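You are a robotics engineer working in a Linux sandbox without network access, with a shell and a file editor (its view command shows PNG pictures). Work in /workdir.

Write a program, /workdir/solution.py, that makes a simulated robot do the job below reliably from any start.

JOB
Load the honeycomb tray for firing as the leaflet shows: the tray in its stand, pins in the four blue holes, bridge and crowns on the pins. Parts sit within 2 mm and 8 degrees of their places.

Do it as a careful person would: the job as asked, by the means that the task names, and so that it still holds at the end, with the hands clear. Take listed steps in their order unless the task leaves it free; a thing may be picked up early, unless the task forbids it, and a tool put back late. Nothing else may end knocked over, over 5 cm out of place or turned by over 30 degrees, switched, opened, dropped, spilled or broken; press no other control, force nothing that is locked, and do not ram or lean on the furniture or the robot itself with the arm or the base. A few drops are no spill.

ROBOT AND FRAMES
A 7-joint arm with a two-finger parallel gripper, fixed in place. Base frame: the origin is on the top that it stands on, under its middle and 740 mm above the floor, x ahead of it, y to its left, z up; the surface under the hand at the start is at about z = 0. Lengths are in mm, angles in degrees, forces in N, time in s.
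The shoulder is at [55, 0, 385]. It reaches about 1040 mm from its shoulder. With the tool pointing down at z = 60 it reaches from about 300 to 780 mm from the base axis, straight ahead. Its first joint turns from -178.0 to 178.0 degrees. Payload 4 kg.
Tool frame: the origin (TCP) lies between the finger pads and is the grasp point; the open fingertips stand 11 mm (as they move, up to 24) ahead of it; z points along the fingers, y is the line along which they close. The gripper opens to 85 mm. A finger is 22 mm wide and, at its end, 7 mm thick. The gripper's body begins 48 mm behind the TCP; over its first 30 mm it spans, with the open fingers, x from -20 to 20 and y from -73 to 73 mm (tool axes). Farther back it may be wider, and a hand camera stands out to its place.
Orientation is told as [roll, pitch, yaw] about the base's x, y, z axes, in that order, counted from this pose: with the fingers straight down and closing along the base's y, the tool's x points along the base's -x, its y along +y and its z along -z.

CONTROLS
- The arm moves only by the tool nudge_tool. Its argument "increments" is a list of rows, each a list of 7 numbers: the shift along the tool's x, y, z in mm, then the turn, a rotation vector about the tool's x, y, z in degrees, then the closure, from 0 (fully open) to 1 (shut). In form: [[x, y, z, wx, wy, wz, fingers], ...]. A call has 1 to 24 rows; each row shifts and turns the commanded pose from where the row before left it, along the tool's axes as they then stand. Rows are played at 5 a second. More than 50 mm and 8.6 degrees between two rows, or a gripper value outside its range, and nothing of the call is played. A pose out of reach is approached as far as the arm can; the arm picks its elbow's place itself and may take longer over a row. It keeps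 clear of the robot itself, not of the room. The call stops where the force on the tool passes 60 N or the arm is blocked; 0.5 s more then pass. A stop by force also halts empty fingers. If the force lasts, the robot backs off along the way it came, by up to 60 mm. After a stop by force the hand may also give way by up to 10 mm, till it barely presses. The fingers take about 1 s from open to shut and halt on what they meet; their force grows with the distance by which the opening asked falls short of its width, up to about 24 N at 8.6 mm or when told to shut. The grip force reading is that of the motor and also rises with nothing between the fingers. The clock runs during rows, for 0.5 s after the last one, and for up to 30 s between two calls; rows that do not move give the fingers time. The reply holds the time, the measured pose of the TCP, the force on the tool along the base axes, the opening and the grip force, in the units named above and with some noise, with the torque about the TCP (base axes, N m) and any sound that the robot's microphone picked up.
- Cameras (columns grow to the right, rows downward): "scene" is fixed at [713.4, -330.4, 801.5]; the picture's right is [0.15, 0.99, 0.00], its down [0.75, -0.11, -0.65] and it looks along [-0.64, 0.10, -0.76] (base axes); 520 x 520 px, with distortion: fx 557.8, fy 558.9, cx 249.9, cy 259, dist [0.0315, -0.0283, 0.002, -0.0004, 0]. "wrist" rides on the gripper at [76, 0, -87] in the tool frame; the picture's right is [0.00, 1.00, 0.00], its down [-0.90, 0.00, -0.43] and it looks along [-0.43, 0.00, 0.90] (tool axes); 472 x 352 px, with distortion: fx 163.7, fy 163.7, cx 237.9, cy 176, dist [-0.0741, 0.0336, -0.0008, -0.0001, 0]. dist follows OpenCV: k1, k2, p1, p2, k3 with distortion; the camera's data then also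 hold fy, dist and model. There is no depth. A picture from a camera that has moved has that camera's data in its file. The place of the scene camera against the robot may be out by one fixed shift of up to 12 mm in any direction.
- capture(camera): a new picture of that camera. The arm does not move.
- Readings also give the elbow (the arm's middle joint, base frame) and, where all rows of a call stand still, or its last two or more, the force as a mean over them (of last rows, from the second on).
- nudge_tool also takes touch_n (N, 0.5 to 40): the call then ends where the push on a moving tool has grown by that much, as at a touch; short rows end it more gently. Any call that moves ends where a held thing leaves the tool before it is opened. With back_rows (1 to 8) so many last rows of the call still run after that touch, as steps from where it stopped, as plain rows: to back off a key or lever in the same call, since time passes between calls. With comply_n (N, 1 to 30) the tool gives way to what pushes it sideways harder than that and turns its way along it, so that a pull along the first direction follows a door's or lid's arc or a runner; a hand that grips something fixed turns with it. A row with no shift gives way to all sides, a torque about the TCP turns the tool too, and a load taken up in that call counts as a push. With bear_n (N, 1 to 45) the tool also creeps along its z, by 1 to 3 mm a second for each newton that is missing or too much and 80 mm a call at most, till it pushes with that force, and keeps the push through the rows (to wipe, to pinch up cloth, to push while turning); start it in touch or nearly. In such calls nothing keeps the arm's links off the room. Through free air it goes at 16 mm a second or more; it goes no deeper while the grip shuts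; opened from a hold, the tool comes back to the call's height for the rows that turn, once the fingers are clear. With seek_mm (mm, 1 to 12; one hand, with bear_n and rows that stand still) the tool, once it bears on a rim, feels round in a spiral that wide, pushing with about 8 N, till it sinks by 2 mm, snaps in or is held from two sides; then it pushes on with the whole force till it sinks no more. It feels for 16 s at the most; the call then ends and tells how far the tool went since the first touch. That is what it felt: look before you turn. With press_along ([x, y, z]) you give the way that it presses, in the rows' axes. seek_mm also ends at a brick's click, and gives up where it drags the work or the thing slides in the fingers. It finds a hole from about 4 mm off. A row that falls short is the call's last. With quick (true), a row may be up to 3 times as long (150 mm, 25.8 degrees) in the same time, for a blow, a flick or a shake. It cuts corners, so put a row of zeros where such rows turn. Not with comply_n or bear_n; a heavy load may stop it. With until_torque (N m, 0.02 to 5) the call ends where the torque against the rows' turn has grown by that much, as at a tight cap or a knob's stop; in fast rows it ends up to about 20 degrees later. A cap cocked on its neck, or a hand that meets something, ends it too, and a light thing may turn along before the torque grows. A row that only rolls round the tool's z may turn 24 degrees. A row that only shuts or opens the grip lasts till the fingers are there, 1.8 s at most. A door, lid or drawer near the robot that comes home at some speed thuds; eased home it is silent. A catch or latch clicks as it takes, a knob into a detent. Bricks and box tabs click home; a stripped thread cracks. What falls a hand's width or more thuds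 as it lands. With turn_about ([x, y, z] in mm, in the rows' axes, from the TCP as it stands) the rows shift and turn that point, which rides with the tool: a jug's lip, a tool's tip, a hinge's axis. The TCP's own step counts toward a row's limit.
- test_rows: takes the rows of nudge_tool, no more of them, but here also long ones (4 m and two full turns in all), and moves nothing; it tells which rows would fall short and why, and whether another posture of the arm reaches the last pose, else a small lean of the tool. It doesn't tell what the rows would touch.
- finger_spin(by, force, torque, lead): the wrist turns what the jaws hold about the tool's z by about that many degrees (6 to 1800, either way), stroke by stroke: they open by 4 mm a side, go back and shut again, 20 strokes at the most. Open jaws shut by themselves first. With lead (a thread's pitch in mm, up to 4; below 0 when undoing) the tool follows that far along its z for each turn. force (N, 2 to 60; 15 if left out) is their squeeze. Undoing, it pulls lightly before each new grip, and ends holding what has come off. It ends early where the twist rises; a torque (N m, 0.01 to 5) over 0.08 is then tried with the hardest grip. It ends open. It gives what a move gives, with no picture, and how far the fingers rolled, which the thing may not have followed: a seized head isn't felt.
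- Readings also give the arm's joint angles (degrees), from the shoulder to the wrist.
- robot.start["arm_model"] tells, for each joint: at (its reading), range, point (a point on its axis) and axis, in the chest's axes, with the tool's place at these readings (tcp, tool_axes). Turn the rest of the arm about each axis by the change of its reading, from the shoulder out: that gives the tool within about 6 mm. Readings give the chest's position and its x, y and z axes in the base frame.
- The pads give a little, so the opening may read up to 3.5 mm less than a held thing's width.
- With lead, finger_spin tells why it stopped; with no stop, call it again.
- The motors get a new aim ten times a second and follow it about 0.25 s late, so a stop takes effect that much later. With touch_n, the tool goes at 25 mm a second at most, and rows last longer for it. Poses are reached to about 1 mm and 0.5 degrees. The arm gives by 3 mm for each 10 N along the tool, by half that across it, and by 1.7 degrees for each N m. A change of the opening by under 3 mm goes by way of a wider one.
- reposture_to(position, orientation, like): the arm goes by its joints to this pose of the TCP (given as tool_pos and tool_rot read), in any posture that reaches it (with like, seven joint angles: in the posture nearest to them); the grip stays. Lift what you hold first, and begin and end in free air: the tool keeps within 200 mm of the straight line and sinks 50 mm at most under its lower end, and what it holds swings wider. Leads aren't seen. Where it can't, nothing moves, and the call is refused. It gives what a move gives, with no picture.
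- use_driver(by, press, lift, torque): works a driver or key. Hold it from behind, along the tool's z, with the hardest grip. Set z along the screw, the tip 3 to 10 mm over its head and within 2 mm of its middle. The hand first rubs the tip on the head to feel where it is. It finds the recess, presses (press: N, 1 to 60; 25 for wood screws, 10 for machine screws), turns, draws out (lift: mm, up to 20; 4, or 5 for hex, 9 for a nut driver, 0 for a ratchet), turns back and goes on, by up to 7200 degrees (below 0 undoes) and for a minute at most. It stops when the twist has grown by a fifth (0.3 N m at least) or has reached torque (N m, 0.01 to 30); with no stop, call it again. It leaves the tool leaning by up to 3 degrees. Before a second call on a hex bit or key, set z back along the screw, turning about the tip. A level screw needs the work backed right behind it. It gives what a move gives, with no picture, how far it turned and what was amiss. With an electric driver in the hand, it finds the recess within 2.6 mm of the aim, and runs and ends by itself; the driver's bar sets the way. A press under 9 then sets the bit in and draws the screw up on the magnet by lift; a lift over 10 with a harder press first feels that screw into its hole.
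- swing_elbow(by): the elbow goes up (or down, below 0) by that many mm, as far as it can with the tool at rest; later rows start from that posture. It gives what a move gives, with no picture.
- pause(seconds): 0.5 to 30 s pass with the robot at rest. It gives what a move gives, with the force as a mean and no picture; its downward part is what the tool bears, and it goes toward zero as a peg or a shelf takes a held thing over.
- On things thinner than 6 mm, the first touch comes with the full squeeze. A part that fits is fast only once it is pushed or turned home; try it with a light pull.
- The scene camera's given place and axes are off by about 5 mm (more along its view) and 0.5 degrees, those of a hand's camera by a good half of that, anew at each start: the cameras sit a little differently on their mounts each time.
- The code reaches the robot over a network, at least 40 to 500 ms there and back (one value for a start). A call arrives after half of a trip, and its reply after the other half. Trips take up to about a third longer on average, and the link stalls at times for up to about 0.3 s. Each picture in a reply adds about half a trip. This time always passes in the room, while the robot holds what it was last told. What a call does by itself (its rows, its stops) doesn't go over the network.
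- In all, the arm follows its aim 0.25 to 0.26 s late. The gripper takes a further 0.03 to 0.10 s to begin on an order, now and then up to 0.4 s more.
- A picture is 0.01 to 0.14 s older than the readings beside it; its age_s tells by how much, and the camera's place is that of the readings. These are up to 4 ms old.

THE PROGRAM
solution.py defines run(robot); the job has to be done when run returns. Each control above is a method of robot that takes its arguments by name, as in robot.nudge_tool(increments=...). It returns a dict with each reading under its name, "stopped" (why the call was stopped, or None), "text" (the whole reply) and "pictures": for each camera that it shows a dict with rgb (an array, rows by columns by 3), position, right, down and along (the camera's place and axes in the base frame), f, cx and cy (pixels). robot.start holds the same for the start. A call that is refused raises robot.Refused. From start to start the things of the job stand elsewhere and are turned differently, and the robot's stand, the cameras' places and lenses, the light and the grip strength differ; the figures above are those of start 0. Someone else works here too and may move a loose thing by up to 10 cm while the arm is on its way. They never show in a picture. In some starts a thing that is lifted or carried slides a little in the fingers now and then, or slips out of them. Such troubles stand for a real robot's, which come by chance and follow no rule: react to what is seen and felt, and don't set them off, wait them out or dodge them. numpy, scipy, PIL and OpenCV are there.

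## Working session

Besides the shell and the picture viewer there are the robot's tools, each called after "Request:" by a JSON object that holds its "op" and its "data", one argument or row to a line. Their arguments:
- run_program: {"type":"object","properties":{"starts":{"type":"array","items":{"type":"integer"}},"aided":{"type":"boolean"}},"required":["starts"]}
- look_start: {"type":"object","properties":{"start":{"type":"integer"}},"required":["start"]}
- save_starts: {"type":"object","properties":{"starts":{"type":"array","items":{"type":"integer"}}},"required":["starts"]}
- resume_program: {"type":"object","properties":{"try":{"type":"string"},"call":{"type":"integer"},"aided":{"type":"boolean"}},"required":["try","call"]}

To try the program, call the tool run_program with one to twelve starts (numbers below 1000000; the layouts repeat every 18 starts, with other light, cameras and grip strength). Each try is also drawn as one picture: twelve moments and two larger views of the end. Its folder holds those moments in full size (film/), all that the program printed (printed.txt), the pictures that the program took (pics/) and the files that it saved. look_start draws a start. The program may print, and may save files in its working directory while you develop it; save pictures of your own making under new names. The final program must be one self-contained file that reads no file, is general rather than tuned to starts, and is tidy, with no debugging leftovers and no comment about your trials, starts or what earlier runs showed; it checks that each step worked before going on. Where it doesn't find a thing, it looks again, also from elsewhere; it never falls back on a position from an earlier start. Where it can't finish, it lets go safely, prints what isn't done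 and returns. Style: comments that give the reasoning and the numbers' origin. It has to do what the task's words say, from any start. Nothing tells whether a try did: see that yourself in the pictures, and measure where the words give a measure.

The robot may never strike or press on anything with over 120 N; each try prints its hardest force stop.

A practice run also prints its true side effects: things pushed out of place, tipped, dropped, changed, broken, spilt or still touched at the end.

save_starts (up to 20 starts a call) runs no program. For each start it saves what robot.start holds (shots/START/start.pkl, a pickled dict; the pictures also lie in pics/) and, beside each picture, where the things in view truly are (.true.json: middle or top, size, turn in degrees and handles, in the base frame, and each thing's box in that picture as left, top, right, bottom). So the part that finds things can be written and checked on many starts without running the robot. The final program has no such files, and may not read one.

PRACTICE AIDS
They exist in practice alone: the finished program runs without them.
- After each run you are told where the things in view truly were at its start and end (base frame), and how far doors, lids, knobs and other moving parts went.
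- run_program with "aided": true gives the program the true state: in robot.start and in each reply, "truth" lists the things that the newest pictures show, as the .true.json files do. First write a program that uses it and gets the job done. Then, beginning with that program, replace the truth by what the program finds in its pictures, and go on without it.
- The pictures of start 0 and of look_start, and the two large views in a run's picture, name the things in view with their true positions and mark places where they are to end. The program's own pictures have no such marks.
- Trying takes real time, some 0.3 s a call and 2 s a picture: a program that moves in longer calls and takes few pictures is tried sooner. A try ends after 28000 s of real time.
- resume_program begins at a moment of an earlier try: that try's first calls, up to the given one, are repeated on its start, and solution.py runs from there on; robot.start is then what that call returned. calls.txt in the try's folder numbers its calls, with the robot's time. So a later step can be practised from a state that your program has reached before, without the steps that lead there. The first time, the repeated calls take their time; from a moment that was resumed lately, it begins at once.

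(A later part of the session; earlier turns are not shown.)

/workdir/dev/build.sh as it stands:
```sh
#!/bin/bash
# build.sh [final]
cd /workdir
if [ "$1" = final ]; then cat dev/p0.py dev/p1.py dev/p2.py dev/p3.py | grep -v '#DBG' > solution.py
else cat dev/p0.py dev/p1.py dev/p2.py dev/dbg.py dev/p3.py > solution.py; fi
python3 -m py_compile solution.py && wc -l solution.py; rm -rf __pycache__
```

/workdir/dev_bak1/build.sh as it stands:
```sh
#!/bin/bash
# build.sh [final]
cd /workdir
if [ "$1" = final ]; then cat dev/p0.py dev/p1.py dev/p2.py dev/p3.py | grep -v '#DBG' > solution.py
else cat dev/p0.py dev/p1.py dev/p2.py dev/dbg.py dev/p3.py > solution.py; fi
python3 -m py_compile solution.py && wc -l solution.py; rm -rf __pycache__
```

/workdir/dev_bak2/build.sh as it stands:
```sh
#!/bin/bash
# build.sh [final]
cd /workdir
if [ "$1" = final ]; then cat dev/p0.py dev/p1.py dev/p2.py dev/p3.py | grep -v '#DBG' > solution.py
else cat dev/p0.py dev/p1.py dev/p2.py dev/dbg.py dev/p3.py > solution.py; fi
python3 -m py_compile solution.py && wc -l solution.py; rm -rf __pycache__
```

```bash
cd /workdir; sed -n 1,330p dev/p3.py
```

```text
# ---------------------------------------------------------------- the job

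# Spheres (x, y, z, radius) round the open fingers, the gripper, the camera and the wrist.
HULL = np.array([[0, 42, 0, 20], [0, -42, 0, 20], [0, 48, -58, 30], [0, -48, -58, 30],
                 [0, 0, -110, 50], [78, 0, -97, 34], [0, 0, -200, 60], [0, 0, -300, 70]], float)
LEAFLET_LEAN, LEAFLET_TOP = 27.0, 275.0
CARRY = 95.0            # height of the TCP between places: a held pin clears the loaded tray by 6 mm
CLOSE = 185.0           # height of the camera for close pictures, which puts the TCP just above CARRY
STRIPS = (0, -105, 105, -210)   # along the board, the middles of the strips that one close picture covers
FLAT = 70.0             # the lean at which the gripper's 75 mm body still clears the board by 10 mm
TRIES = 8


class Job:
    def __init__(self, robot):
        self.robot, self.hand = robot, Hand(robot)
        self.nominal = self.tool.inverse().times(camera_of(robot.start["pictures"]["wrist"]))
        self.mount, self.groups = self.nominal, []      # the camera's calibration, and what gave it
        self.leaflet = self.board = self.tray = self.seat = None
        self.holders = {PIN: [], CROWN: [], BRIDGE: []}  # where the small parts were found
        self.before = {}                                # by strip, a picture with no fallen part in it
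        self.seated, self.missing = False, list(LOADS)

    @property
    def tool(self):
        return Frame(self.hand.pos, self.hand.axes)

    # ------------------------------------------------------------ moving and looking

    def margin(self, pos, axes):
        """The least of the hand's distances, in mm or degrees, from the leaflet and from the
        arm's limits. The last joint turns about 150 degrees either way with ease."""
        margins = [self.hand.room(pos, axes), 150 - abs(self.hand.twist(pos, axes))]
        if self.leaflet:
            _, y, z = self.leaflet.inner(Frame(pos, axes).outer(HULL[:, :3])).T
            lean = np.radians(LEAFLET_LEAN)
            gaps = np.maximum(z * np.sin(lean) - y * np.cos(lean), z - LEAFLET_TOP)
            margins.append((gaps - HULL[:, 3]).min())
        return min(margins)

    def gap(self, points, floor):
        """The least level distance from the points to anything that stands above this height."""
        things = [(self.hand.shoulder, 110.0), (self.seat.pos - UP * TRAY_THICK, STAND_RADIUS)]
        things += [(pin.pos, 7.0) for pin in self.holders[PIN]]
        things += [(tooth.pos - UP * TOOTH_HIGH / 2, kind.length / 2)
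                   for kind in (CROWN, BRIDGE) for tooth in self.holders[kind]]
        if self.seated:
            things += [(point, 11.0) for point in self.tray.outer(grid(28.5, 19.0)).reshape(-1, 3)]
            things += [(self.tray.outer(BLUE_HOLES[hole] + UP * PIN_STANDS), kind.width / 2)
                       for kind, holes in LOADS if (kind, holes) not in self.missing for hole in holes]
        return min(np.linalg.norm((points - top)[..., :2], axis=-1).min() - radius
                   for top, radius in things if top[2] > floor + 2)

    def is_clear(self, poses):
        """Whether the way through the poses is no tighter than its two ends."""
        frame = self.tool
        needed = min(0, self.margin(*poses[-1]), self.margin(frame.pos, frame.axes)) - 5
        for row in self.hand.rows_to(poses, 30.0):
            frame = frame.moved(row[:3], row[3:])
            if self.margin(frame.pos, frame.axes) < needed:
                return False
        return True

    def travel(self, pos, axes):
        """To this pose, but no lower than CARRY: straight if that is clear, else by way of the
        board's middle, where the hand has room to turn."""
        self.hand.rise(CARRY)
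        pos = np.array([*pos[:2], max(pos[2], CARRY)])
        way = [(pos, axes)]
        if self.board and not self.is_clear(way):
            hub = np.array([*self.board.pos[:2], max(pos[2], self.hand.pos[2], 130)])
            way = [(hub, self.hand.axes), (hub, axes), (pos, axes)]
        self.hand.move(*way)

    def view(self, camera="wrist"):
        picture = self.robot.capture(camera=camera)["pictures"][camera]
        if camera == "scene":
            return View(picture)
        LOG.append((sys._getframe(2 if sys._getframe(1).f_code.co_name == "look" else 1).f_code.co_name, picture, dict(self.hand.state, call=len(CALLS), truth=CALLS[-1][2].get("truth")), self.mount.pos, self.mount.axes))  #DBG
        return View(picture, self.tool.times(self.mount), self.tool)

    def look(self, over, height, yaw, lean=0.0):
        """A picture with the camera over this place, the hand as near this yaw and lean as is clear."""
        def pose(change, more):
            axes = tool_axes(yaw + change, lean + more)
            return np.array([*over[:2], height + 1.5 * more]) - axes @ self.mount.pos, axes

        choices = itertools.product(range(-180, 180, 15), (0, 10, 20))
        pos, axes = pose(*max(choices, key=lambda c: 100 * min(self.margin(*pose(*c)), 5) - abs(c[0]) - 5 * c[1]))
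        self.travel(pos, axes)
        if pos[2] < CARRY - 5:
            self.hand.move((pos, axes))
        return self.view()

    def easy(self, frame):
        """Of the two ways along the frame's x, the one that suits the last joint."""
        yaw = self.hand.easy_yaw(frame.pos)
        return yaw + wrap(frame.yaw - yaw, 180.0)

    # ------------------------------------------------------------ finding things

    def far_views(self):
        """The fixed camera's picture, then pictures from above the leaflet's height, round the robot."""
        hand = self.hand
        hand.move((hand.pos + UP * max(0, LEAFLET_TOP + 45 - hand.pos[2]), hand.axes))
        yield self.view("scene")
        start = bearing(hand.pos - hand.shoulder)
        for change in (0, 35, 70, 35, 0, -35, -70):
            yield self.look(hand.shoulder + 500 * heading(start + change), 420, start + change + 180)

    def find_board(self):
        """Roughly from afar, then with the leaflet from above. The whole board scores 0.55 to 0.8."""
        for view in self.far_views():
            camera = view.camera
            aim = camera.pos - camera.axes[:, 2] * camera.pos[2] / camera.axes[2, 2]
            rough, score = find_board(view, aim, 450.0, range(0, 180, 3), 5.0)
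            say("board", rough.pos, rough.yaw, score)  #DBG
            if score < 0.45 or np.linalg.norm(rough.pos) > 700:
                continue
            yaw = self.easy(rough)
            view = self.look(rough.pos - 100 * heading(yaw), 410, yaw)
            # The arm may have hidden one end of the board, so allow for half its length.
            board, score = find_board(view, rough.pos, (420.0, 130.0), yaw + np.arange(-5, 5.1, 0.5), 2.0)
            say("board", board.pos, board.yaw, score)  #DBG
            if score > 0.45:
                self.board, self.leaflet = board, find_leaflet(view, board)
                for along in (0, -200):
                    self.leaflet = self.leaflet or find_leaflet(
                        self.look(board.outer([along, 0, 0]), 410, yaw), board)
                say("leaflet", self.leaflet and (board.inner(self.leaflet.pos), self.leaflet.yaw))  #DBG
                return
        raise Trouble("the firing board was not found")

    def sight(self, view, around, half):
        """Looks for the tray in a close picture. Each sighting also improves the camera's
        calibration; one that disagrees with the last ones means that the tray has moved."""
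        sighting = sight_tray(view, Frame.level(around), half)
        if sighting is None:
            say("   no sighting")  #DBG
            return False
        agrees = bool(self.groups) and np.linalg.norm(sighting.tray.pos - self.groups[-1][-1].tray.pos) < 14
        if agrees:
            groups = self.groups[:-1] + [self.groups[-1] + [sighting]]
            mount, tray, agrees = calibrate(self.nominal, groups)
        if not agrees:
            groups = [group for group in self.groups if len(group) > 1] + [[sighting]]
            mount, tray, _ = calibrate(self.nominal, groups)
        self.groups, self.mount, self.tray = groups, mount, tray
        say("   mount", [len(g) for g in groups], self.mount.pos, turn_of(self.nominal.axes.T @ self.mount.axes), "tray",  #DBG
            self.tray.pos, self.tray.yaw, tilt_to(self.tray.axes[:, 2]))  #DBG
        return True

    def study_tray(self, around):
        """Sights the tray from above and from three sides: turning the hand shows where the
        camera sits beside the tool's axis, leaning it shows where along it."""
        easy = self.hand.easy_yaw(around)
        if not self.sight(self.look(around - 40 * heading(easy), CLOSE + 20, easy), around, 110.0):
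            return False
        for change, lean, back in ((100, 0, 0), (-100, 0, 0), (0, 25, 110)):
            over = self.tray.pos - back * heading(easy + change)
            self.sight(self.look(over, CLOSE - lean, easy + change, lean), self.tray.pos, 70.0)
        return len(self.groups[-1]) >= 3

    def find_tray(self):
        """Where it was last, else anywhere in reach before the leaflet, which has trays drawn on
        it. From afar the tray scores 0.55 to 0.85, other things about 0.3."""
        def allowed(points):
            inside = np.linalg.norm(points, axis=-1) < 760
            return inside & (self.leaflet.inner(points)[..., 1] < 0) if self.leaflet else inside

        if self.tray and self.study_tray(self.tray.pos):
            return
        for x, y in ((-100, 0), (-200, -120), (50, -120), (-200, 80)):
            over = self.board.outer([x, y, 0])
            for camera in ("wrist", "scene"):
                view = self.look(over, 410, self.board.yaw) if camera == "wrist" else self.view(camera)
                around, likeness = spot_tray(view, self.board.outer([-60, 0, 0]), 340.0, allowed)
                say("tray?", camera, around, likeness)  #DBG
                if likeness > 0.4 and self.study_tray(around):
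                    return
        raise Trouble("the tray was not found")

    def find_seat(self):
        """Where the tray's top belongs: the mean of two sights of the stand's pocket, which is
        looked for in the board's middle first and then along it."""
        for along in (0, -60, 60, -120, 120):
            guess, found = Frame.level([*self.board.outer([along, 0, 0])[:2], POCKET_MID], self.board.yaw), []
            for change in (0, 90, -60):
                pocket = fit_pocket(self.look(guess.pos, CLOSE, self.board.yaw + change), guess)
                say("   pocket", pocket and (pocket.pos, pocket.yaw, np.array(pocket.info)))  #DBG
                if pocket is None and not found and change:
                    break
                for other in found if pocket else []:
                    if np.linalg.norm(pocket.pos - other.pos) < 2 and abs(wrap(pocket.yaw - other.yaw)) < 2:
                        middle = (pocket.pos + other.pos)[:2] / 2
                        return Frame.level([*middle, POCKET_FLOOR + TRAY_THICK],
                                           other.yaw + wrap(pocket.yaw - other.yaw) / 2)
                if pocket:
                    guess, found = pocket, found + [pocket]
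        raise Trouble("the stand's pocket was not found")

    def find_holders(self):
        """Scans the board, on both sides of the stand, for the small parts in their holders, and
        scans it again from other places if any is lacking."""
        for along in (110, -105, -165, 80, 130, -75, -135):
            over = self.board.outer([along, 0, 0])
            view = self.look(over, CLOSE, self.board.yaw)
            teeth, tops = (Frame.level([*over[:2], z], self.board.yaw) for z in (TOOTH_RIM + TOOTH_HIGH / 2, PIN_TOP))
            found = [(kind, part) for kind in (BRIDGE, CROWN) for part in find_on_board(view, teeth, (70, 65), kind)]
            found += [(PIN, Frame.level(top)) for top in find_pin_tops(view, tops, (50, 65))]
            for kind, part in found:
                taken = [other.pos for parts in self.holders.values() for other in parts]
                if (all(np.linalg.norm((part.pos - other)[:2]) > 15 for other in taken)
                        and np.linalg.norm((part.pos - self.seat.pos)[:2]) > STAND_RADIUS + 10
                        and np.all(abs(self.board.inner(part.pos)[:2]) < np.subtract(BOARD_HALF, 8))):
                    self.holders[kind].append(part)
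            if all(len(parts) >= sum(k is kind for k, _ in LOADS) for kind, parts in self.holders.items()):
                break
        say("holders", *[(k.name, [BF.inner(p.pos) for p in parts]) for k, parts in self.holders.items()])  #DBG

    # ------------------------------------------------------------ the tray

    def tray_grasp(self):
        """The tool's pose in the tray's frame: of four sides and a few leans, the one that keeps
        farthest from limits, pins and the stand, both where the tray lies and at its seat."""
        fingers = np.array([[x, y, 0] for x in (-FINGER_HALF, 0, FINGER_HALF) for y in (-41, -33, 33, 41)])

        def grasp(quarter, lean):
            # The fingers' lowest corner stays 3 mm above the tray's underside.
            axes, depth = tool_axes(quarter, lean), TRAY_THICK - 3 - FINGER_HALF * abs(np.sin(np.radians(lean)))
            return Frame(-UP * depth - axes @ fingertip(2 * TRAY_HALF), axes)

        def worth(choice):
            here, there = (frame.times(grasp(*choice)) for frame in (self.tray, self.seat))
            least = min(self.margin(here.pos, here.axes), self.margin(there.pos, there.axes),
                        self.gap(here.outer(fingers), self.tray.pos[2] - TRAY_THICK))
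            return min(least, 10) - 0.3 * abs(choice[1]) - abs(self.hand.twist(there.pos, there.axes)) / 100

        choice = max(itertools.product((0, 90, 180, 270), (0, 8, -8, 16, -16)), key=worth)
        say("grasp", choice, worth(choice))  #DBG
        return grasp(*choice)

    def carry_tray(self, goal):
        """To the goal, by the shortest way that does not lead over pins or porcelain."""
        fragile = np.array([part.pos[:2] for parts in self.holders.values() for part in parts]).reshape(-1, 2)
        start = self.hand.pos

        def cost(via):
            total = 0.0
            for a, b in ((start, via), (via, goal.pos)):
                gaps = np.linalg.norm(np.linspace(a, b, 20)[:, None, :2] - fragile, axis=2).min(1, initial=48)
                total += np.linalg.norm(b - a) * (1 + (48 - gaps).mean() / 4)
            return total

        vias = [np.array([*p[:2], goal.pos[2]]) for p in self.board.outer(grid((260, 160), 20)).reshape(-1, 3)]
        tilt = split_axes(goal.axes)[1]
        twist = (self.hand.twist(start, self.hand.axes) + self.hand.twist(goal.pos, goal.axes)) / 2
        for via in sorted(vias + [(start + goal.pos) / 2], key=cost)[:40]:
            way = [(via, turn(tilt) @ tool_axes(self.hand.easy_yaw(via) + twist)), (goal.pos, goal.axes)]
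            if self.is_clear(way):
                return self.hand.move(*way, step=20.0)
        self.travel(goal.pos, goal.axes)

    def is_in_pocket(self):
        """Only in the pocket does the tray lie level at this height, and its cut corners let it in
        only one way round. On the pocket's wall it would be 5 mm higher, or tilted by 5 degrees."""
        off, tilt = self.tray.pos[2] - POCKET_FLOOR - TRAY_THICK, np.linalg.norm(tilt_to(self.tray.axes[:, 2]))
        say("seated?", self.seat and self.seat.inner(self.tray.pos), tilt)  #DBG
        return abs(off) < 2 and tilt < 2.5

    def move_tray(self):
        """Takes the tray, which has just been sighted, and lowers it into the pocket."""
        hand, grasp = self.hand, self.tray_grasp()
        goal = self.tray.times(grasp)
        hand.open(2 * TRAY_HALF + 12)
        self.travel(goal.pos, goal.axes)
        # Someone may have moved it meanwhile: look from over it, and again with the fingers round it.
        if not self.sight(self.view(), self.tray.pos, 70.0) or len(self.groups[-1]) == 1:
            raise Retry("the tray is no longer where it was")
        goal = self.tray.times(grasp)
        hand.settle(np.zeros(3), goal.pos, goal.axes, 1.0)
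        if hand.lower(goal.pos[2] + 14, 4.0) or hand.lower(goal.pos[2]) and hand.pos[2] > goal.pos[2] + 3:
            raise Retry("the fingers met something on their way round the tray")
        between = sight_tray(self.view(), self.tray, 45.0)
        if not between or np.linalg.norm(between.tray.pos - self.tray.pos) > 4:
            raise Retry("the tray is not between the fingers")
        hand.take(2 * TRAY_HALF, 16)
        in_hand = self.tool.inverse().times(between.tray)
        say("tray gripped", hand.width, hand.state["finger_force"], hand.pos - goal.pos, hand.state["contact_force"])  #DBG

        # Carried with its underside 12 mm above the pins; it may slide, so it is measured on arrival.
        goal = self.seat.moved(UP * (PIN_TOP + 12 - POCKET_FLOOR)).times(in_hand.inverse())
        try:
            hand.lift(goal.pos[2])
            self.carry_tray(goal)
        finally:
            self.tray = self.tool.times(in_hand)        # if it slips out, the search begins here
        held = sight_tray(self.view(), self.tray, 45.0)
        if held:
            say("in hand", in_hand.pos, self.tool.inverse().times(held.tray).pos)  #DBG
            in_hand = self.tool.inverse().times(held.tray)
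        goal, underside = self.seat.times(in_hand.inverse()), in_hand.outer(-UP * TRAY_THICK)
        hand.settle(underside, self.seat.pos, goal.axes, 1.0)
        hand.lower(goal.pos[2] + 8, 4.0)
        # The pocket is 5 mm deep with 0.7 mm of play. The fingertips meet its wall with the tray
        # 3 mm in, and it sinks the rest when they open.
        for miss in ((0, 0), (0.7, 0), (-0.7, 0), (0, 0.7), (0, -0.7)):
            hand.rise(goal.pos[2] + 8)
            hand.settle(underside, self.seat.outer([*miss, 0]), goal.axes, 0.4)
            hand.lower(goal.pos[2] - 4)
            say("tray down", self.tool.times(in_hand).pos - self.seat.pos, hand.state["contact_force"])  #DBG
            if hand.pos[2] < goal.pos[2] + 3.6:
                break
        hand.open(2 * TRAY_HALF + 12)
        self.tray = self.tool.times(in_hand)

    def load_tray(self):
        self.find_tray()
        if not self.is_in_pocket():
            # A tray that lies on the stand hides the pocket; then the last sight of it has to do.
            if not self.seat or np.linalg.norm((self.tray.pos - self.seat.pos)[:2]) > 2 * TRAY_HALF + 10:
                self.seat = self.find_seat()
            if not any(self.holders.values()):
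                self.find_holders()
            self.move_tray()
            self.find_tray()
            if not self.is_in_pocket():
                raise Retry("the tray does not sit in the pocket")
```

```bash
cd /workdir; sed -n 330,650p dev/p3.py
```

```text
                raise Retry("the tray does not sit in the pocket")
        self.tray = self.seat = Frame.level(self.tray.pos, self.tray.yaw)
        self.before = {along: self.look_at_strip(along) for along in STRIPS}
        self.seated = True

    # ------------------------------------------------------------ handling small parts

    def pick(self, point, aim, axes, width, squeeze, offset=0.0, slack=1.2, early=2.5):
        """Brings the fingertips, at this offset from their middle, down to the aim, or until they
        touch no more than 'early' above it; grips and lifts. Gives the part's point in the tool's
        frame, where the fingers have centred it between them."""
        hand, tip = self.hand, fingertip(width, offset)
        goal = aim - axes @ tip
        hand.open(width + 8)
        self.travel(goal, axes)
        if hand.lower(goal[2] + 26, 5.0):
            raise Retry("the hand met something above the part")
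        hand.settle(tip, aim, axes, 0.7)
        if hand.lower(goal[2], 2.0):
            say("   floor at", self.tool.outer(tip), hand.state["contact_force"])  #DBG
            if hand.pos[2] > goal[2] + early:
                raise Retry("the fingers met something on their way round the part")
            hand.shift(UP, 1.0)
        hand.take(width, squeeze, slack)
        in_hand = self.tool.inner(point)
        say("gripped", hand.width, hand.state["finger_force"], in_hand, hand.pos[2] - goal[2], hand.state["contact_force"])  #DBG
        hand.lift(CARRY)
        return in_hand * [1, 0, 1]

    def put(self, in_hand, target, axes, depth):
        """Lowers the held point through the target, where it enters, by about 'depth', and lets go.
        Stopped at the entry, it has missed by a hair or has slid down in the fingers. The first
        touch often nudges the loose pin or tray into line; if not, feeling round finds the way."""
        hand = self.hand
        goal = target - axes @ in_hand
        self.travel(goal, axes)
        hand.settle(in_hand, target, axes, 0.8)
        if hand.lower(goal[2] + 3, 3.0):
            hand.rise(hand.pos[2] + 3)
        hand.settle(in_hand, target, axes, 0.45)
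        say("over", self.tool.outer(in_hand) - target)  #DBG
        for _ in range(2):
            hand.lower(goal[2] - depth - 3)
            say("down", self.tool.outer(in_hand) - target, hand.state["contact_force"], hand.width)  #DBG
            if hand.pos[2] < goal[2] - depth + 2:
                break
        else:
            hand.play([STILL] * 3, bear_n=4, seek_mm=2.5, press_along=[float(v) for v in hand.axes.T @ -UP])
            say("seek", self.tool.outer(in_hand) - target, hand.state["contact_force"])  #DBG
        hand.open(hand.width + 7)

    def lay(self, in_hand, point, axes):
        """Sets the held part down on the board, with its point over this one."""
        hand = self.hand
        goal = point - axes @ in_hand
        self.travel(goal, axes)
        if not hand.lower(goal[2] + 12, 5.0):
            hand.lower(goal[2] - 12)
        say("   laid", self.tool.outer(in_hand) - point, hand.state["contact_force"])  #DBG
        hand.shift(UP, 1.0)
        hand.open(hand.width + 8)

    def let_go(self):
        """Sets down whatever the fingers hold, opens them and rises clear."""
        hand = self.hand
        if hand.holding:
            with contextlib.suppress(Retry):
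                hand.lower(0.0, 3.0)
        hand.open(hand.width + 8)
        hand.rise(CARRY)

    # ------------------------------------------------------------ parts that have fallen

    def look_at_strip(self, along):
        return self.look(self.seat.pos + along * heading(self.board.yaw), CLOSE + 10, self.board.yaw)

    def floor_at(self, point):
        """The height to which the fingers may go down round a part at this place. Near the board's
        edge that is the table's; touch then finds the board."""
        posts = [tooth.pos for tooth in self.holders[CROWN] + self.holders[BRIDGE]]
        if abs(self.tray.inner(point)[:2]).max() < POCKET_HALF + 2:
            return self.tray.pos[2]
        if np.linalg.norm((point - self.seat.pos)[:2]) < STAND_RADIUS:
            return POCKET_FLOOR
        if any(np.linalg.norm((point - post)[:2]) < 5 for post in posts):
            return TOOTH_RIM - 1.5
        return BOARD_TOP if np.all(abs(self.board.inner(point)[:2]) < np.subtract(BOARD_HALF, 6)) else 0.0

    def find_fallen(self):
        """The greatest novelty on the board and the table round it, or None. A fallen part amounts
        to 15 or more; noise and shifted shadows stay under 8."""
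        found = []
        for along, before in self.before.items():
            view = self.look_at_strip(along)
            eye = view.camera.pos
            plane = Frame.level([*(self.seat.pos + along * heading(self.board.yaw))[:2], BOARD_TOP + 4], self.board.yaw)
            for amount, part in find_new(before, view, plane, (76.0, 230.0)):
                # Along its line of sight, it lies on the first thing that the line meets.
                for floor in (self.tray.pos[2], POCKET_FLOOR, BOARD_TOP, 0.0):
                    pos = eye + (part.pos - eye) * (eye[2] - floor - 4) / (eye[2] - plane.pos[2])
                    if self.floor_at(pos) >= floor:
                        break
                say("   new", along, amount, BF.inner(pos), part.yaw)  #DBG
                if amount > 10 and abs(plane.inner(pos)[0]) < 58 and not (self.leaflet and self.leaflet.inner(pos)[1] > 0):
                    found.append((amount, Frame(pos, part.axes)))
        return max(found, key=lambda pair: pair[0], default=(0, None))[1]

    def clear_spot(self):
        """The place on the board with the most room for a hand that lies nearly flat, its fingers
        along the frame's x. Lying flat, the hand turns only half as far before the last joint stops."""
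        def room(spot):
            poses = [(spot.pos + UP * 20, tool_axes(spot.yaw + 180, lean)) for lean in (0, -FLAT)]
            under = spot.outer([[back, 0, 0] for back in range(-240, 1, 30)])
            return min(self.gap(under, BOARD_TOP), 100 - abs(self.hand.twist(*poses[0])),
                       *(self.margin(*pose) for pose in poses))

        points = self.board.outer(grid(np.subtract(BOARD_HALF, 25), 25.0)).reshape(-1, 3)
        return max((Frame.level(point, self.board.yaw + 180 + yaw) for point in points for yaw in range(-90, 91, 15)),
                   key=room)

    def bring(self, part, kind, spot, swing):
        """Takes a part from where it lies, by the grasp with the most room round the fingers, and
        lays it on the spot, turned by 'swing'."""
        floor = self.floor_at(part.pos)
        point = np.array([*part.pos[:2], floor])

        def span(angle):
            return kind.width if angle % 180 == 0 and kind is not CROWN else kind.length

        def worth(choice):
            angle, offset, lean = choice
            axes, side = tool_axes(part.yaw + angle, lean), span(angle) / 2 + 4
            fingers = np.array([[x - offset, y, 0] for x in np.linspace(-FINGER_HALF, FINGER_HALF, 5)
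                                for y in (-side - FINGER_THICK, -side, side, side + FINGER_THICK)])
            margins = self.margin(point + UP * 24, axes), self.margin(spot.pos + UP * 24, turn(UP * swing) @ axes)
            return (min(self.gap(point + fingers @ axes.T, floor), *margins, 4)
                    - 0.1 * abs(offset) - 0.05 * lean - 0.1 * span(angle) - abs(self.hand.twist(point, axes)) / 1000)

        # A leaning hand, needed close to the robot, reaches the floor with one corner only.
        holds = [(0, 0), (-4, 0), (4, 0), (-8, 0), (8, 0), (8, 8), (8, 16), (8, 24)]
        angle, offset, lean = max(((angle, *hold) for angle in range(0, 360, 30 if kind is CROWN else 90)
                                   for hold in holds), key=worth)
        say("bring", BF.inner(point), angle, offset, lean, worth((angle, offset, lean)), "swing", swing)  #DBG
        axes, width = tool_axes(part.yaw + angle, lean), span(angle)
        in_hand = self.pick(point, point - UP * 1.5, axes, width, width, offset, slack=width - 2, early=18.0)
        self.lay(in_hand, spot.pos, turn(UP * swing) @ axes)

    def pick_flat(self, end, way, back, width):
        """Grips a part that lies on the board with its lower end at this point, pointing this way.
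        The hand comes from behind, nearly flat, and only a corner of the fingers reaches the
        board, 'back' from that end. Raising the hand then stands the part up."""
        corner = np.array([*(end - back * heading(way))[:2], BOARD_TOP - 2])
        return self.pick(end, corner, tool_axes(way + 180, -FLAT), width, 9, -FINGER_HALF, slack=2.0, early=4.5)

    def recover(self, kind, part):
        """Brings a fallen part to the clear spot and turns it there until it can be loaded: a tooth
        upright, a pin with its foot pointing along the spot's x. Gives its frame."""
        spot = self.clear_spot()
        say("spot", BF.inner(spot.pos), spot.yaw, self.hand.twist(spot.pos, tool_axes(spot.yaw + 180)))  #DBG
        if np.linalg.norm((part.pos - spot.pos)[:2]) > 12:
            self.bring(part, kind, spot, 0.0)
        # A tooth on its cusps takes two quarter turns, each perhaps after a swing; allow twice that.
        for _ in range(9):
            view = self.look(spot.pos, CLOSE - 45, spot.yaw + 180)
            parts = find_on_board(view, spot.moved(UP * min(kind.width, TOOTH_HIGH) / 2), 36.0, kind)
            if not parts:
                raise Retry(f"the {kind.name} is not on the spot where it was laid")
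            part = min(parts, key=lambda part: np.linalg.norm(part.pos - spot.pos))
            way = pin_way(view, part) if kind is PIN else tooth_way(view, part, kind, spot.yaw)
            say("on spot", spot.inner(part.pos), part.yaw, way, [(t["yaw"], t["tilt"]) for t in CALLS[-1][2].get("truth") or [] if np.linalg.norm(part.pos - t["centre"]) < 6])  #DBG
            if way is None:
                return part
            swing = wrap(spot.yaw - way)
            if abs(swing) > 15 or np.linalg.norm(part.pos - spot.pos) > 12:
                self.bring(part, kind, spot, swing)
            elif kind is PIN:
                return Frame.level(part.pos, way)
            else:
                # At a lean of 15 degrees the fingers' other corner is only 2 mm below the rim.
                width = kind.length if kind is BRIDGE else TOOTH_HIGH
                in_hand = self.pick_flat(part.pos + TOOTH_HIGH / 2 * heading(way), way, 4.0, width)
                self.lay(in_hand, spot.pos, tool_axes(way + 180, 15))
        raise Retry(f"the {kind.name} could not be stood up")

    # ------------------------------------------------------------ pins and teeth

    def inspect(self):
        """Looks at the tray from above and notes what it still lacks. Unless the picture shows one
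        more step done, a second one from another side may add to it."""
        filled, expected = np.zeros(len(BLUE_HOLES)), len(self.missing) - 1
        view = first = self.look_at_strip(0)
        sighting = Sighting(view, self.tray)
        if not sighting.good:
            self.seated = False
            raise Retry("the tray is no longer where it was")
        self.tray = Frame.level([*sighting.tray.pos[:2], self.tray.pos[2]], sighting.tray.yaw)
        for again in (True, False):
            filled = np.maximum(filled, [2 if has_tooth(view, self.tray, hole) else has_pin(view, self.tray, hole)
                                         for hole in BLUE_HOLES])
            missing = [(kind, holes) for kind, holes in LOADS if filled[holes].min() < (1 if kind is PIN else 2)]
            if len(missing) <= expected or not filled.any():
                break
            if again:
                view = self.look(self.tray.pos, CLOSE + 10, self.board.yaw - 60)
        say("inspect", filled, self.seat.inner(self.tray.pos), wrap(self.tray.yaw - self.seat.yaw), sighting.miss)  #DBG
        if len(missing) <= expected:
            self.before[0] = first
        self.missing = missing

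    def fetch(self, kind):
        """The next part of this kind, seen anew from straight above, and whether it is in its holder.
        Parts are taken in the holders' order, so one that is neither there nor loaded has fallen."""
        holders = self.holders[kind]
        number = sum(k is kind for k, _ in LOADS) - sum(k is kind for k, _ in self.missing)
        near = []
        if number < len(holders):
            holder = holders[number]
            view, plane = self.look(holder.pos, CLOSE, self.board.yaw), Frame.level(holder.pos)
            if kind is PIN:
                seen = [Frame.level(top) for top in find_pin_tops(view, plane, 12.0)]
            else:
                seen = near = find_on_board(view, plane, 26.0, kind)
            for part in seen:
                say(kind.name, BF.inner(part.pos), part.pos - holder.pos, wrap(part.yaw - holder.yaw, 180))  #DBG
                askew = kind is BRIDGE and abs(wrap(part.yaw - holder.yaw, 180.0)) > 4
                if np.linalg.norm(part.pos - holder.pos) < 2.5 and not askew:
                    return part, True
        fallen = near[0] if near else self.find_fallen()
        if fallen:
            return self.recover(kind, fallen), False
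        del holders[number:number + 1]
        self.find_holders()
        raise Retry(f"a {kind.name} was not found")

    def load_pin(self, hole):
        pin, in_holder = self.fetch(PIN)
        target, yaw = self.tray.outer(hole), self.easy(self.tray)
        if in_holder:
            # Fingertips 2 mm above the shoulder: on the pin's straight part, clear of socket and tray.
            axes = tool_axes(yaw)
            foot = self.pick(pin.pos - UP * PIN.length, pin.pos - UP * (PIN_STANDS - 2), axes, PIN.width, 9)
            return self.put(foot, target, axes, PIN_FOOT)
        # The outline's middle lies 0.7 mm toward the thicker end. Held 12 mm from the foot, the pin
        # is 4.5 mm in its hole when the fingers' other corner meets the tray, and sinks the rest.
        foot = self.pick_flat(pin.outer([PIN.length / 2 + 0.7, 0, 0]), pin.yaw, 12.0, PIN.width)
        fingers = np.array([[x, y, 0] for x in range(-6, 25, 5) for y in (-13, -6, 6, 13)])
        choices = [tool_axes(yaw + change, 90 - FLAT) for change in (0, 45, -45, 90, -90)]
        axes = max(choices, key=lambda axes: min(self.margin(target + UP * 35, axes), 4,
                                                 self.gap(target + fingers @ axes.T, target[2])))
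        self.put(foot, target, axes, 4.5)

    def load_tooth(self, kind, holes):
        tooth, in_holder = self.fetch(kind)
        target, yaw = self.tray.outer(holes.mean(0) + UP * PIN_STANDS), self.easy(self.tray)
        rim = np.array([*tooth.pos[:2], TOOTH_RIM if in_holder else BOARD_TOP])
        if in_holder:
            # Across the board a tooth is wider than its post. Close to the robot the arm cannot fold
            # enough for an upright hand, so it leans as little as needed. Only the lower half of a
            # tooth has upright walls; the fingertips reach 3 mm below them.
            along = self.easy(tooth if kind is BRIDGE else self.board)
            lean = next((lean for lean in range(0, 20, 2) if self.margin(rim + UP * 20, tool_axes(along, lean)) > -5), 20)
            in_hand = self.pick(rim, rim - UP * 3, tool_axes(along, lean), CROWN.length, 6)
            return self.put(in_hand, target, tool_axes(yaw, lean), TOOTH_SINKS)
        # A crown's outline gives its yaw only to 10 degrees, but closing on its narrow sides squares it.
        in_hand = self.pick(rim, rim - UP * 1.5, tool_axes(self.easy(tooth)), kind.width, 8, slack=0.7, early=3.5)
        if kind is CROWN:
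            yaw = self.easy(self.tray.moved(rotation=UP * 90))
        self.put(in_hand, target, tool_axes(yaw), TOOTH_SINKS)

    # ------------------------------------------------------------ the whole

    def step(self):
        """Does the first thing that is still to do; True if the tray is seen to be complete."""
        if not self.board:
            self.find_board()
        if not self.seated:
            self.load_tray()
        self.inspect()
        if not self.missing:
            return True
        kind, holes = self.missing[0]
        if kind is PIN:
            self.load_pin(BLUE_HOLES[holes[0]])
        else:
            self.load_tooth(kind, BLUE_HOLES[holes])
        return False

    def run(self):
        """Steps on until all is done, or until so many steps in a row have brought no progress."""
        fewest, tries, reason = len(LOADS) + 1, 0, "a part does not stay in its place"
        while tries < TRIES:
            try:
                if self.step():
                    return
            except Retry as error:
                say("RETRY", error, self.hand.pos, BF.inner(self.hand.pos))  #DBG
                print("retry:", error)  #DBG
                reason = error
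                self.let_go()
            left = len(self.missing) + (not self.seated)
            tries, fewest = (0, left) if left < fewest else (tries + 1, fewest)
        raise Trouble(reason)


def run(robot):
    robot = Spy(robot)  #DBG
    job = Job(robot)
    try:
        job.run()
    except (Trouble, robot.Refused) as error:
        left = ([] if job.seated else ["tray"]) + [kind.name for kind, _ in job.missing]
        print(f"Stopped: {error}. Not in place: {', '.join(left)}.")
    except Exception as e:  #DBG
        import traceback; say(traceback.format_exc()); print("EXC", repr(e))  #DBG
    with contextlib.suppress(Retry, robot.Refused):
        job.let_go()
        job.hand.rise(2 * CARRY)
    pickle.dump(LOG, open("log.pkl", "wb")); pickle.dump(CALLS, open("calls.pkl", "wb"))  #DBG
```

```bash
cd /workdir; bash dev/build.sh; cat dev/x_drop.py; ls runs | tail -30; cat dev/t_state.py
```

```text
1331 solution.py


# practice experiment: let go of parts on the way, to see how they land
RNG = np.random.default_rng()
def drop_put(self, in_hand, target, axes, depth):
    hand = self.hand
    goal = target - axes @ in_hand
    rows = hand.rows_to([(np.array([*goal[:2], CARRY]), axes)], 30.0)
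    k = RNG.integers(0, len(rows) + 1)
    opened = float(1 - (hand.width + 2.5) / 85)
    inc = [[float(v) for v in r] + [hand.closure if i < k else opened] for i, r in enumerate([STILL] + rows + [STILL] * 3)]
    hand.state = self.robot.nudge_tool(increments=inc[:24])
    hand.closure, hand.holding = opened, False
    say("dropped at", k, len(rows))
    raise Retry("dropped")

def run(robot):
    robot = Spy(robot)
    job = Job(robot)
    try:
        job.keep_trying(job.find_board); job.keep_trying(job.load_tray)
        mode = RNG.integers(0, 3)
        if mode:
            for hole in BLUE_HOLES: job.keep_trying(job.load_pin, hole)
        Job.put = drop_put
        for n in range(3 if mode else 4):
            try:
                if mode:
                    job.load_tooth([BLUE_HOLES[:2], BLUE_HOLES[2:3], BLUE_HOLES[3:]][n])
                else:
                    job.load_pin(BLUE_HOLES[n])
            except Retry:
                job.let_go()
                if mode: job.teeth.remove([t for t in job.teeth if t.is_bridge == (n == 0)][0])
                else: job.pins.pop(0)
        seen = {}
        def survey():
            for along in (130, 60, 0, -70, -140, -200):
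                job.look(job.board.outer([along, 0, 0]), CLOSE, job.board.yaw)
            job.look(job.board.outer([-60, 0, 0]), 350, job.board.yaw)
        survey()
        things = []
        for c in CALLS[-14:]:
            for t in c[2].get("truth") or []:
                t = t if isinstance(t, dict) else None
                if t and ("pin" in t["name"] or "crown" in t["name"] or "bridge" in t["name"]) and all(np.linalg.norm(np.subtract(t["centre"], o["centre"])) > 2 for o in things):
                    things.append(t)
        def close(t):
            say("THING", t["name"], BF.inner(t["centre"]), t["yaw"], t["tilt"], t["size"], t["foot_top_z"])
            if t["centre"][2] < 36 or t["tilt"] > 10:
                job.look(np.array(t["centre"]), CLOSE - 25, job.board.yaw)
        for t in things: close(t)
    except Exception as e:
        import traceback; say(traceback.format_exc()); print("EXC", repr(e))
    finally:
        pickle.dump(LOG, open("log.pkl", "wb")); pickle.dump(CALLS, open("calls.pkl", "wb"))
012_start9
013_start7
014_start2
014_start3
014_start4
014_start9
015_start20
015_start21
015_start22
015_start23
015_start24
015_start25
015_start26
015_start27
015_start28
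015_start29
015_start30
015_start31
016_start32
016_start33
016_start34
016_start35
016_start36
016_start37
016_start38
016_start39
017_start32
017_start41
018_start42
018_start43
exec(open('/workdir/dev/lib.py').read())
def say(*a): pass
rows=[];tw=[]
for run in sorted(glob.glob('/workdir/runs/'+sys.argv[1])):
    r=run.split('/')[-1]; n=0; prev=None
    for v in load(r):
        if v.name not in('view_tray','look_at_strip'): continue
        if np.hypot(*BF.inner(v.camera.pos)[:2])>10: continue
        s=Sighting(v,Frame.level([145,-321.7,35],135)); tray=Frame.level([*s.tray.pos[:2],35],s.tray.yaw)
        plain=np.median(warmth(v.plan(tray,24.,.5)))
        out=[]
        for h in BLUE_HOLES:
            w=np.percentile(warmth(v.plan(tray.moved(h+UP*PIN_STANDS),(3.,3.5),.5)),15)-plain
            P=tray.outer(h)
            tooth=any(t['centre'][2]>48 and np.linalg.norm((P-t['centre'])[:2])<10.5 and t['centre'][2]<53 for t in v.state['truth'])
            pin=any('pin' in t['name'] and np.linalg.norm((P-t['centre'])[:2])<2.5 for t in v.state['truth'])
            top=tray.moved(h+UP*PIN_STANDS); d=min([np.linalg.norm(p-top.pos) for p in find_pin_tops(v,top,9.)],default=99)
            rows.append((2 if tooth else int(pin),w,d))
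        new=sorted([round(a) for a,_ in find_new(prev,v,Frame.level([145,-322,10],135),(76.,230.))],reverse=True) if prev else None
        prev=v
        tw.append((s.miss,len(s.holes))); print(r[-2:],new,end=' | ')
    print()
rows=np.array(rows)
for k in range(3):
    a=rows[rows[:,0]==k]; print(k,len(a),'warm',np.percentile(a[:,1],[0,1,50,99,100]),'d',np.percentile(a[:,2],[0,1,50,99,100]))
print(np.percentile(tw,[0,50,100],axis=0))
```

Request:
{"op": "run_program", "data": {
  "starts": [44,45,46],
  "aided": true
}}

```text
start 44: the program ran to its end; ended at 327 s after 202 calls; force stops 0; side effects: none; picture: runs/019_start44/film.png
truly, at the start (base frame, mm): honeycomb tray middle [325.0, -423.0, 13.0], turned 128.0 degrees; firing pin middle [226.0, -452.0, 20.0], turned -45.0 degrees; firing pin middle [204.0, -430.0, 20.0], turned -45.0 degrees; firing pin middle [181.0, -407.0, 20.0], turned -45.0 degrees; firing pin middle [249.0, -475.0, 20.0], turned -45.0 degrees; unglazed crown middle [57.0, -283.0, 19.0], turned 135.0 degrees; unglazed crown middle [29.0, -254.0, 19.0], turned 135.0 degrees; porcelain bridge middle [85.0, -226.0, 19.0], turned 135.0 degrees; leaflet middle [9.0, -524.0, 133.0], turned 129.0 degrees; steel tray stand middle [145.0, -322.0, 16.0], turned 135.0 degrees; firing board middle [145.0, -322.0, 10.0], turned 135.0 degrees; folded teal shirt middle [470.0, -652.0, 29.0], turned 136.0 degrees; folded teal shirt middle [467.0, -659.0, 9.0], turned 134.0 degrees
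truly, at the end (base frame, mm): honeycomb tray middle [145.0, -321.0, 29.0], turned 135.0 degrees; unglazed crown middle [167.0, -321.0, 51.0], turned 121.0 degrees; unglazed crown middle [145.0, -300.0, 51.0], turned 134.0 degrees; porcelain bridge middle [135.0, -332.0, 51.0], turned 136.0 degrees; steel tray stand middle [145.0, -322.0, 16.0], turned 135.0 degrees; firing board middle [145.0, -322.0, 10.0], turned 135.0 degrees; leaflet middle [9.0, -524.0, 133.0], turned 129.0 degrees

start 45: the program ran to its end; ended at 310 s after 198 calls; force stops 0; side effects: none; picture: runs/019_start45/film.png
truly, at the start (base frame, mm): honeycomb tray middle [263.0, -420.0, 13.0], turned -51.0 degrees; firing pin middle [226.0, -452.0, 20.0], turned -45.0 degrees; firing pin middle [181.0, -407.0, 20.0], turned -45.0 degrees; unglazed crown middle [57.0, -283.0, 19.0], turned 135.0 degrees; unglazed crown middle [29.0, -254.0, 19.0], turned 135.0 degrees; porcelain bridge middle [85.0, -226.0, 19.0], turned 135.0 degrees; leaflet middle [-87.0, -471.0, 133.0], turned 145.0 degrees; steel tray stand middle [145.0, -322.0, 16.0], turned 135.0 degrees; firing board middle [145.0, -322.0, 10.0], turned 135.0 degrees
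truly, at the end (base frame, mm): honeycomb tray middle [145.0, -322.0, 29.0], turned 135.0 degrees; unglazed crown middle [146.0, -301.0, 51.0], turned 135.0 degrees; unglazed crown middle [167.0, -323.0, 51.0], turned 135.0 degrees; porcelain bridge middle [135.0, -333.0, 51.0], turned 136.0 degrees; steel tray stand middle [145.0, -322.0, 16.0], turned 135.0 degrees; firing board middle [145.0, -322.0, 10.0], turned 135.0 degrees; leaflet middle [-87.0, -471.0, 133.0], turned 145.0 degrees

start 46: the program ran to its end; ended at 417 s after 242 calls; force stops 0; side effects: none; picture: runs/019_start46/film.png
truly, at the start (base frame, mm): honeycomb tray middle [325.0, -257.0, 7.0], turned -12.0 degrees; firing pin middle [226.0, -452.0, 20.0], turned -45.0 degrees; firing pin middle [204.0, -430.0, 20.0], turned -45.0 degrees; firing pin middle [249.0, -475.0, 20.0], turned -45.0 degrees; unglazed crown middle [57.0, -283.0, 19.0], turned 135.0 degrees; porcelain bridge middle [85.0, -226.0, 19.0], turned 135.0 degrees
truly, at the end (base frame, mm): honeycomb tray middle [146.0, -322.0, 29.0], turned 135.0 degrees; unglazed crown middle [146.0, -300.0, 51.0], turned 135.0 degrees; unglazed crown middle [167.0, -322.0, 51.0], turned 135.0 degrees; porcelain bridge middle [135.0, -332.0, 51.0], turned 136.0 degrees; steel tray stand middle [145.0, -322.0, 16.0], turned 135.0 degrees; firing board middle [145.0, -322.0, 10.0], turned 135.0 degrees; leaflet middle [-58.0, -527.0, 133.0], turned 134.0 degrees
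retry: the tray does not sit in the pocket
```

```bash
cd /workdir; tail -42 runs/019_start44/say.txt; echo ------; head -60 runs/019_start46/say.txt
```

```text
tray down [0.21 -0.21 3.43] [0.50 0.80 0.50]
   mount [5 1] [78.41 0.73 -93.35] [0.09 -0.03 -0.03] tray [144.83 -321.38 35.09] 135.01 [-0.20 0.37 0.00]
   mount [5 2] [78.52 0.66 -93.29] [0.07 0.01 -0.06] tray [144.77 -321.47 34.65] 135.15 [-0.09 0.49 0.00]
   mount [5 3] [79.29 0.85 -93.07] [-0.14 -0.09 0.01] tray [145.06 -321.49 34.50] 135.04 [-0.06 0.29 0.00]
   mount [5 4] [79.24 0.64 -93.28] [-0.12 -0.05 0.09] tray [144.99 -321.51 34.83] 134.98 [-0.04 0.22 0.00]
seated? [0.01 -0.11 -0.17] 0.23
inspect [0.00 0.00 0.00 0.00] [-0.21 0.18 0.00] -0.02 0.09
pin [-85.66 34.37 32.00] [0.48 0.21 -0.00] 0.00
gripped 4.80 22.60 [0.03 -0.26 32.71] -0.86 [-0.40 0.40 0.00]
over [0.40 0.04 2.46]
down [0.10 -0.36 -8.14] [0.20 0.20 0.20] 4.80
inspect [1.00 0.00 0.00 0.00] [-0.28 0.03 0.00] 0.23 0.08
pin [-150.12 34.74 32.00] [0.53 -0.36 -0.00] 0.00
gripped 4.60 22.50 [0.35 0.09 33.10] -0.46 [0.50 -0.60 0.40]
over [-0.08 -0.37 2.27]
down [0.12 -0.25 -7.83] [0.60 0.40 -0.10] 4.60
inspect [1.00 1.00 0.00 0.00] [0.20 0.05 0.00] 0.12 0.10
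pin [-117.78 34.10 32.00] [0.68 0.26 0.00] 0.00
gripped 4.90 22.70 [-0.26 -0.57 33.20] -0.36 [-0.70 -0.40 0.00]
over [-0.38 -0.04 2.88]
down [-0.18 0.46 -7.82] [0.10 0.60 0.20] 4.90
inspect [1.00 1.00 1.00 0.00] [0.15 -0.41 0.00] -0.01 0.13
pin [-182.15 34.43 32.00] [0.34 -0.05 -0.00] 0.00
gripped 4.80 21.90 [-0.21 0.17 32.70] -0.86 [0.50 -1.80 -0.20]
over [0.32 -0.30 3.27]
down [1.08 -0.54 -7.93] [0.10 -0.80 0.60] 4.80
inspect [1.00 1.00 1.00 1.00] [-0.28 -0.58 0.00] -0.06 0.12
bridge [110.42 -25.09 18.50] [-0.33 -0.19 0.00] 0.71
gripped 9.20 17.20 [0.92 -0.12 21.96] 0.99 [0.10 -0.10 2.50]
over [0.26 0.33 3.30]
down [0.36 -0.27 -5.60] [-0.10 -0.10 0.80] 9.20
inspect [2.00 2.00 1.00 1.00] [-0.36 -0.51 0.00] -0.07 0.19
crown [130.37 34.90 18.50] [0.08 0.08 0.00] -5.38
gripped 9.20 17.10 [-0.13 -0.25 20.82] -0.33 [0.10 0.70 0.70]
over [-0.14 -0.24 3.47]
down [-0.04 -0.04 -6.33] [-0.80 0.60 1.60] 9.20
inspect [2.00 2.00 2.00 1.00] [-0.19 -0.74 0.00] -0.13 0.17
crown [89.83 34.65 18.50] [0.41 0.20 0.00] -22.79
gripped 9.40 17.20 [-0.39 0.32 21.10] -0.04 [0.20 0.50 0.40]
over [0.14 -0.02 3.47]
down [0.04 -0.42 -6.73] [0.10 0.50 2.90] 9.60
inspect [2.00 2.00 2.00 2.00] [-0.26 -0.62 0.00] -0.03 0.22
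------
board [146.77 -315.56 6.00] 135.00 0.74
board [146.77 -316.98 6.00] 135.00 0.66
leaflet [[0.00 193.00 -6.00] 135.00]
tray? wrist [324.50 -254.30 16.00] 0.77
   mount [1] [76.30 0.40 -87.50] [0.00 0.00 -0.00] tray [325.21 -253.06 10.50] -11.87 [0.33 -0.48 0.00]
   mount [2] [78.23 2.61 -88.38] [0.09 0.09 0.02] tray [324.96 -256.32 10.44] -11.79 [1.19 0.18 -0.00]
   mount [3] [78.35 2.90 -88.83] [0.09 -0.02 0.14] tray [325.12 -256.37 11.05] -12.01 [1.16 -0.11 0.00]
   mount [4] [78.40 2.58 -90.16] [0.07 0.03 0.24] tray [325.09 -256.38 12.46] -12.08 [0.15 -0.19 0.00]
seated? None 0.24
   pocket [[144.90 -321.35 24.70] 134.84 [0.84 1.00 -0.08 0.08]]
   pocket [[145.16 -321.74 24.70] 134.79 [0.84 1.00 -0.11 0.11]]
holders [pin [[-117.61 35.01 32.00] [-149.57 35.16 32.00] [-85.66 34.86 32.00] [-181.56 34.65 32.00]]] [crown [[90.10 35.08 18.50] [130.45 34.93 18.50]]] [bridge [[110.25 -25.35 18.50]]]
grasp [270 0] 9.40
   mount [5] [78.11 2.26 -90.05] [0.16 0.10 0.34] tray [325.11 -256.38 12.47] -12.09 [-0.12 0.00 0.00]
tray gripped 56.00 30.70 [0.09 -0.04 -0.54] [0.50 -0.80 1.00]
in hand [-0.38 0.03 8.71] [-0.24 0.10 8.39]
tray down [0.15 0.08 2.91] [-0.10 0.90 0.60]
   mount [5 1] [78.11 2.26 -90.05] [0.16 0.10 0.34] tray [143.22 -319.28 36.72] 134.99 [3.92 4.94 -0.00]
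   mount [5 2] [78.15 1.99 -90.02] [0.15 0.18 0.34] tray [143.36 -319.50 37.27] 134.99 [2.41 4.25 -0.00]
   mount [5 3] [78.50 2.03 -89.85] [0.05 0.15 0.37] tray [143.48 -319.51 37.19] 134.93 [2.62 4.22 -0.00]
   mount [5 4] [78.47 2.18 -89.85] [0.06 0.12 0.32] tray [143.51 -319.51 37.19] 134.97 [2.80 3.84 -0.00]
seated? [2.51 -0.35 2.19] 4.75
RETRY the tray does not sit in the pocket [145.50 -320.40 110.10] [0.78 -1.48 110.10]
   mount [5 5] [78.47 2.18 -89.91] [0.06 0.12 0.32] tray [143.50 -319.54 37.25] 134.97 [2.85 3.83 -0.00]
   mount [5 6] [78.43 2.07 -90.01] [0.08 0.15 0.30] tray [143.52 -319.58 37.28] 135.01 [2.83 3.79 -0.00]
   mount [5 7] [78.39 2.10 -90.02] [0.09 0.14 0.31] tray [143.52 -319.60 37.30] 134.99 [2.77 3.75 -0.00]
   mount [5 8] [78.40 2.14 -90.06] [0.09 0.14 0.29] tray [143.52 -319.59 37.32] 135.00 [2.77 3.74 -0.00]
seated? [2.45 -0.31 2.32] 4.65
grasp [0 0] 9.70
   mount [5 9] [78.45 2.27 -90.09] [0.07 0.12 0.22] tray [143.52 -319.58 37.31] 135.05 [2.79 3.64 -0.00]
tray gripped 56.10 30.70 [-0.33 -0.35 0.74] [0.10 0.40 2.60]
in hand [0.01 -0.22 10.19] [0.03 -0.07 10.10]
tray down [0.25 -0.31 1.60] [0.00 0.20 0.30]
   mount [5 9 1] [78.45 2.27 -90.09] [0.07 0.12 0.22] tray [145.31 -322.25 34.41] 135.41 [0.66 0.56 -0.00]
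   mount [5 9 2] [78.53 2.35 -90.09] [0.04 0.09 0.23] tray [145.20 -322.13 34.73] 135.29 [0.55 -0.03 0.00]
   mount [5 9 3] [78.56 2.18 -90.09] [0.02 0.15 0.21] tray [145.18 -321.96 34.69] 135.36 [0.34 -0.11 0.00]
   mount [5 9 4] [78.54 2.21 -90.19] [0.03 0.15 0.19] tray [145.23 -321.93 34.92] 135.37 [-0.24 -0.07 0.00]
seated? [-0.42 0.13 -0.08] 0.25
inspect [0.00 0.00 0.00 0.00] [0.16 -0.02 0.00] -0.10 0.08
pin [-117.99 34.51 32.00] [0.62 0.09 0.00] 0.00
gripped 4.80 28.00 [0.09 -0.12 33.00] -0.56 [0.50 0.00 0.60]
over [0.68 0.53 2.28]
down [0.62 0.99 -7.82] [-0.10 -1.20 1.00] 4.80
inspect [1.00 0.00 0.00 0.00] [0.44 -0.72 0.00] -0.35 0.11
pin [-149.59 34.27 32.00] [0.65 0.61 0.00] 0.00
gripped 4.80 28.60 [-0.18 -0.06 34.00] 0.44 [0.40 0.70 0.70]
over [0.28 0.01 2.59]
down [-0.08 -0.03 -8.21] [-0.20 0.20 1.10] 4.80
inspect [1.00 1.00 0.00 0.00] [0.67 -0.91 0.00] -0.58 0.11
pin [-85.48 34.54 32.00] [0.10 0.35 -0.00] 0.00
gripped 4.80 28.20 [-0.23 -0.39 33.30] -0.26 [0.70 0.60 -0.10]
over [0.05 0.09 3.08]
down [0.15 -0.01 -8.02] [-0.60 -0.20 0.30] 4.80
inspect [1.00 1.00 1.00 0.00] [-0.11 -0.80 0.00] -0.50 0.15
pin [-182.19 34.56 32.00] [0.51 -0.38 -0.00] 0.00
gripped 5.00 28.40 [0.12 -0.16 33.20] -0.36 [0.20 0.30 -0.20]
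over [0.26 -0.33 2.79]
down [0.36 -0.13 -7.91] [-0.90 -0.20 1.40] 5.00
inspect [1.00 1.00 1.00 1.00] [0.10 -0.63 0.00] -0.51 0.14
bridge [110.63 -25.30 18.50] [-0.30 0.23 0.00] 0.56
```

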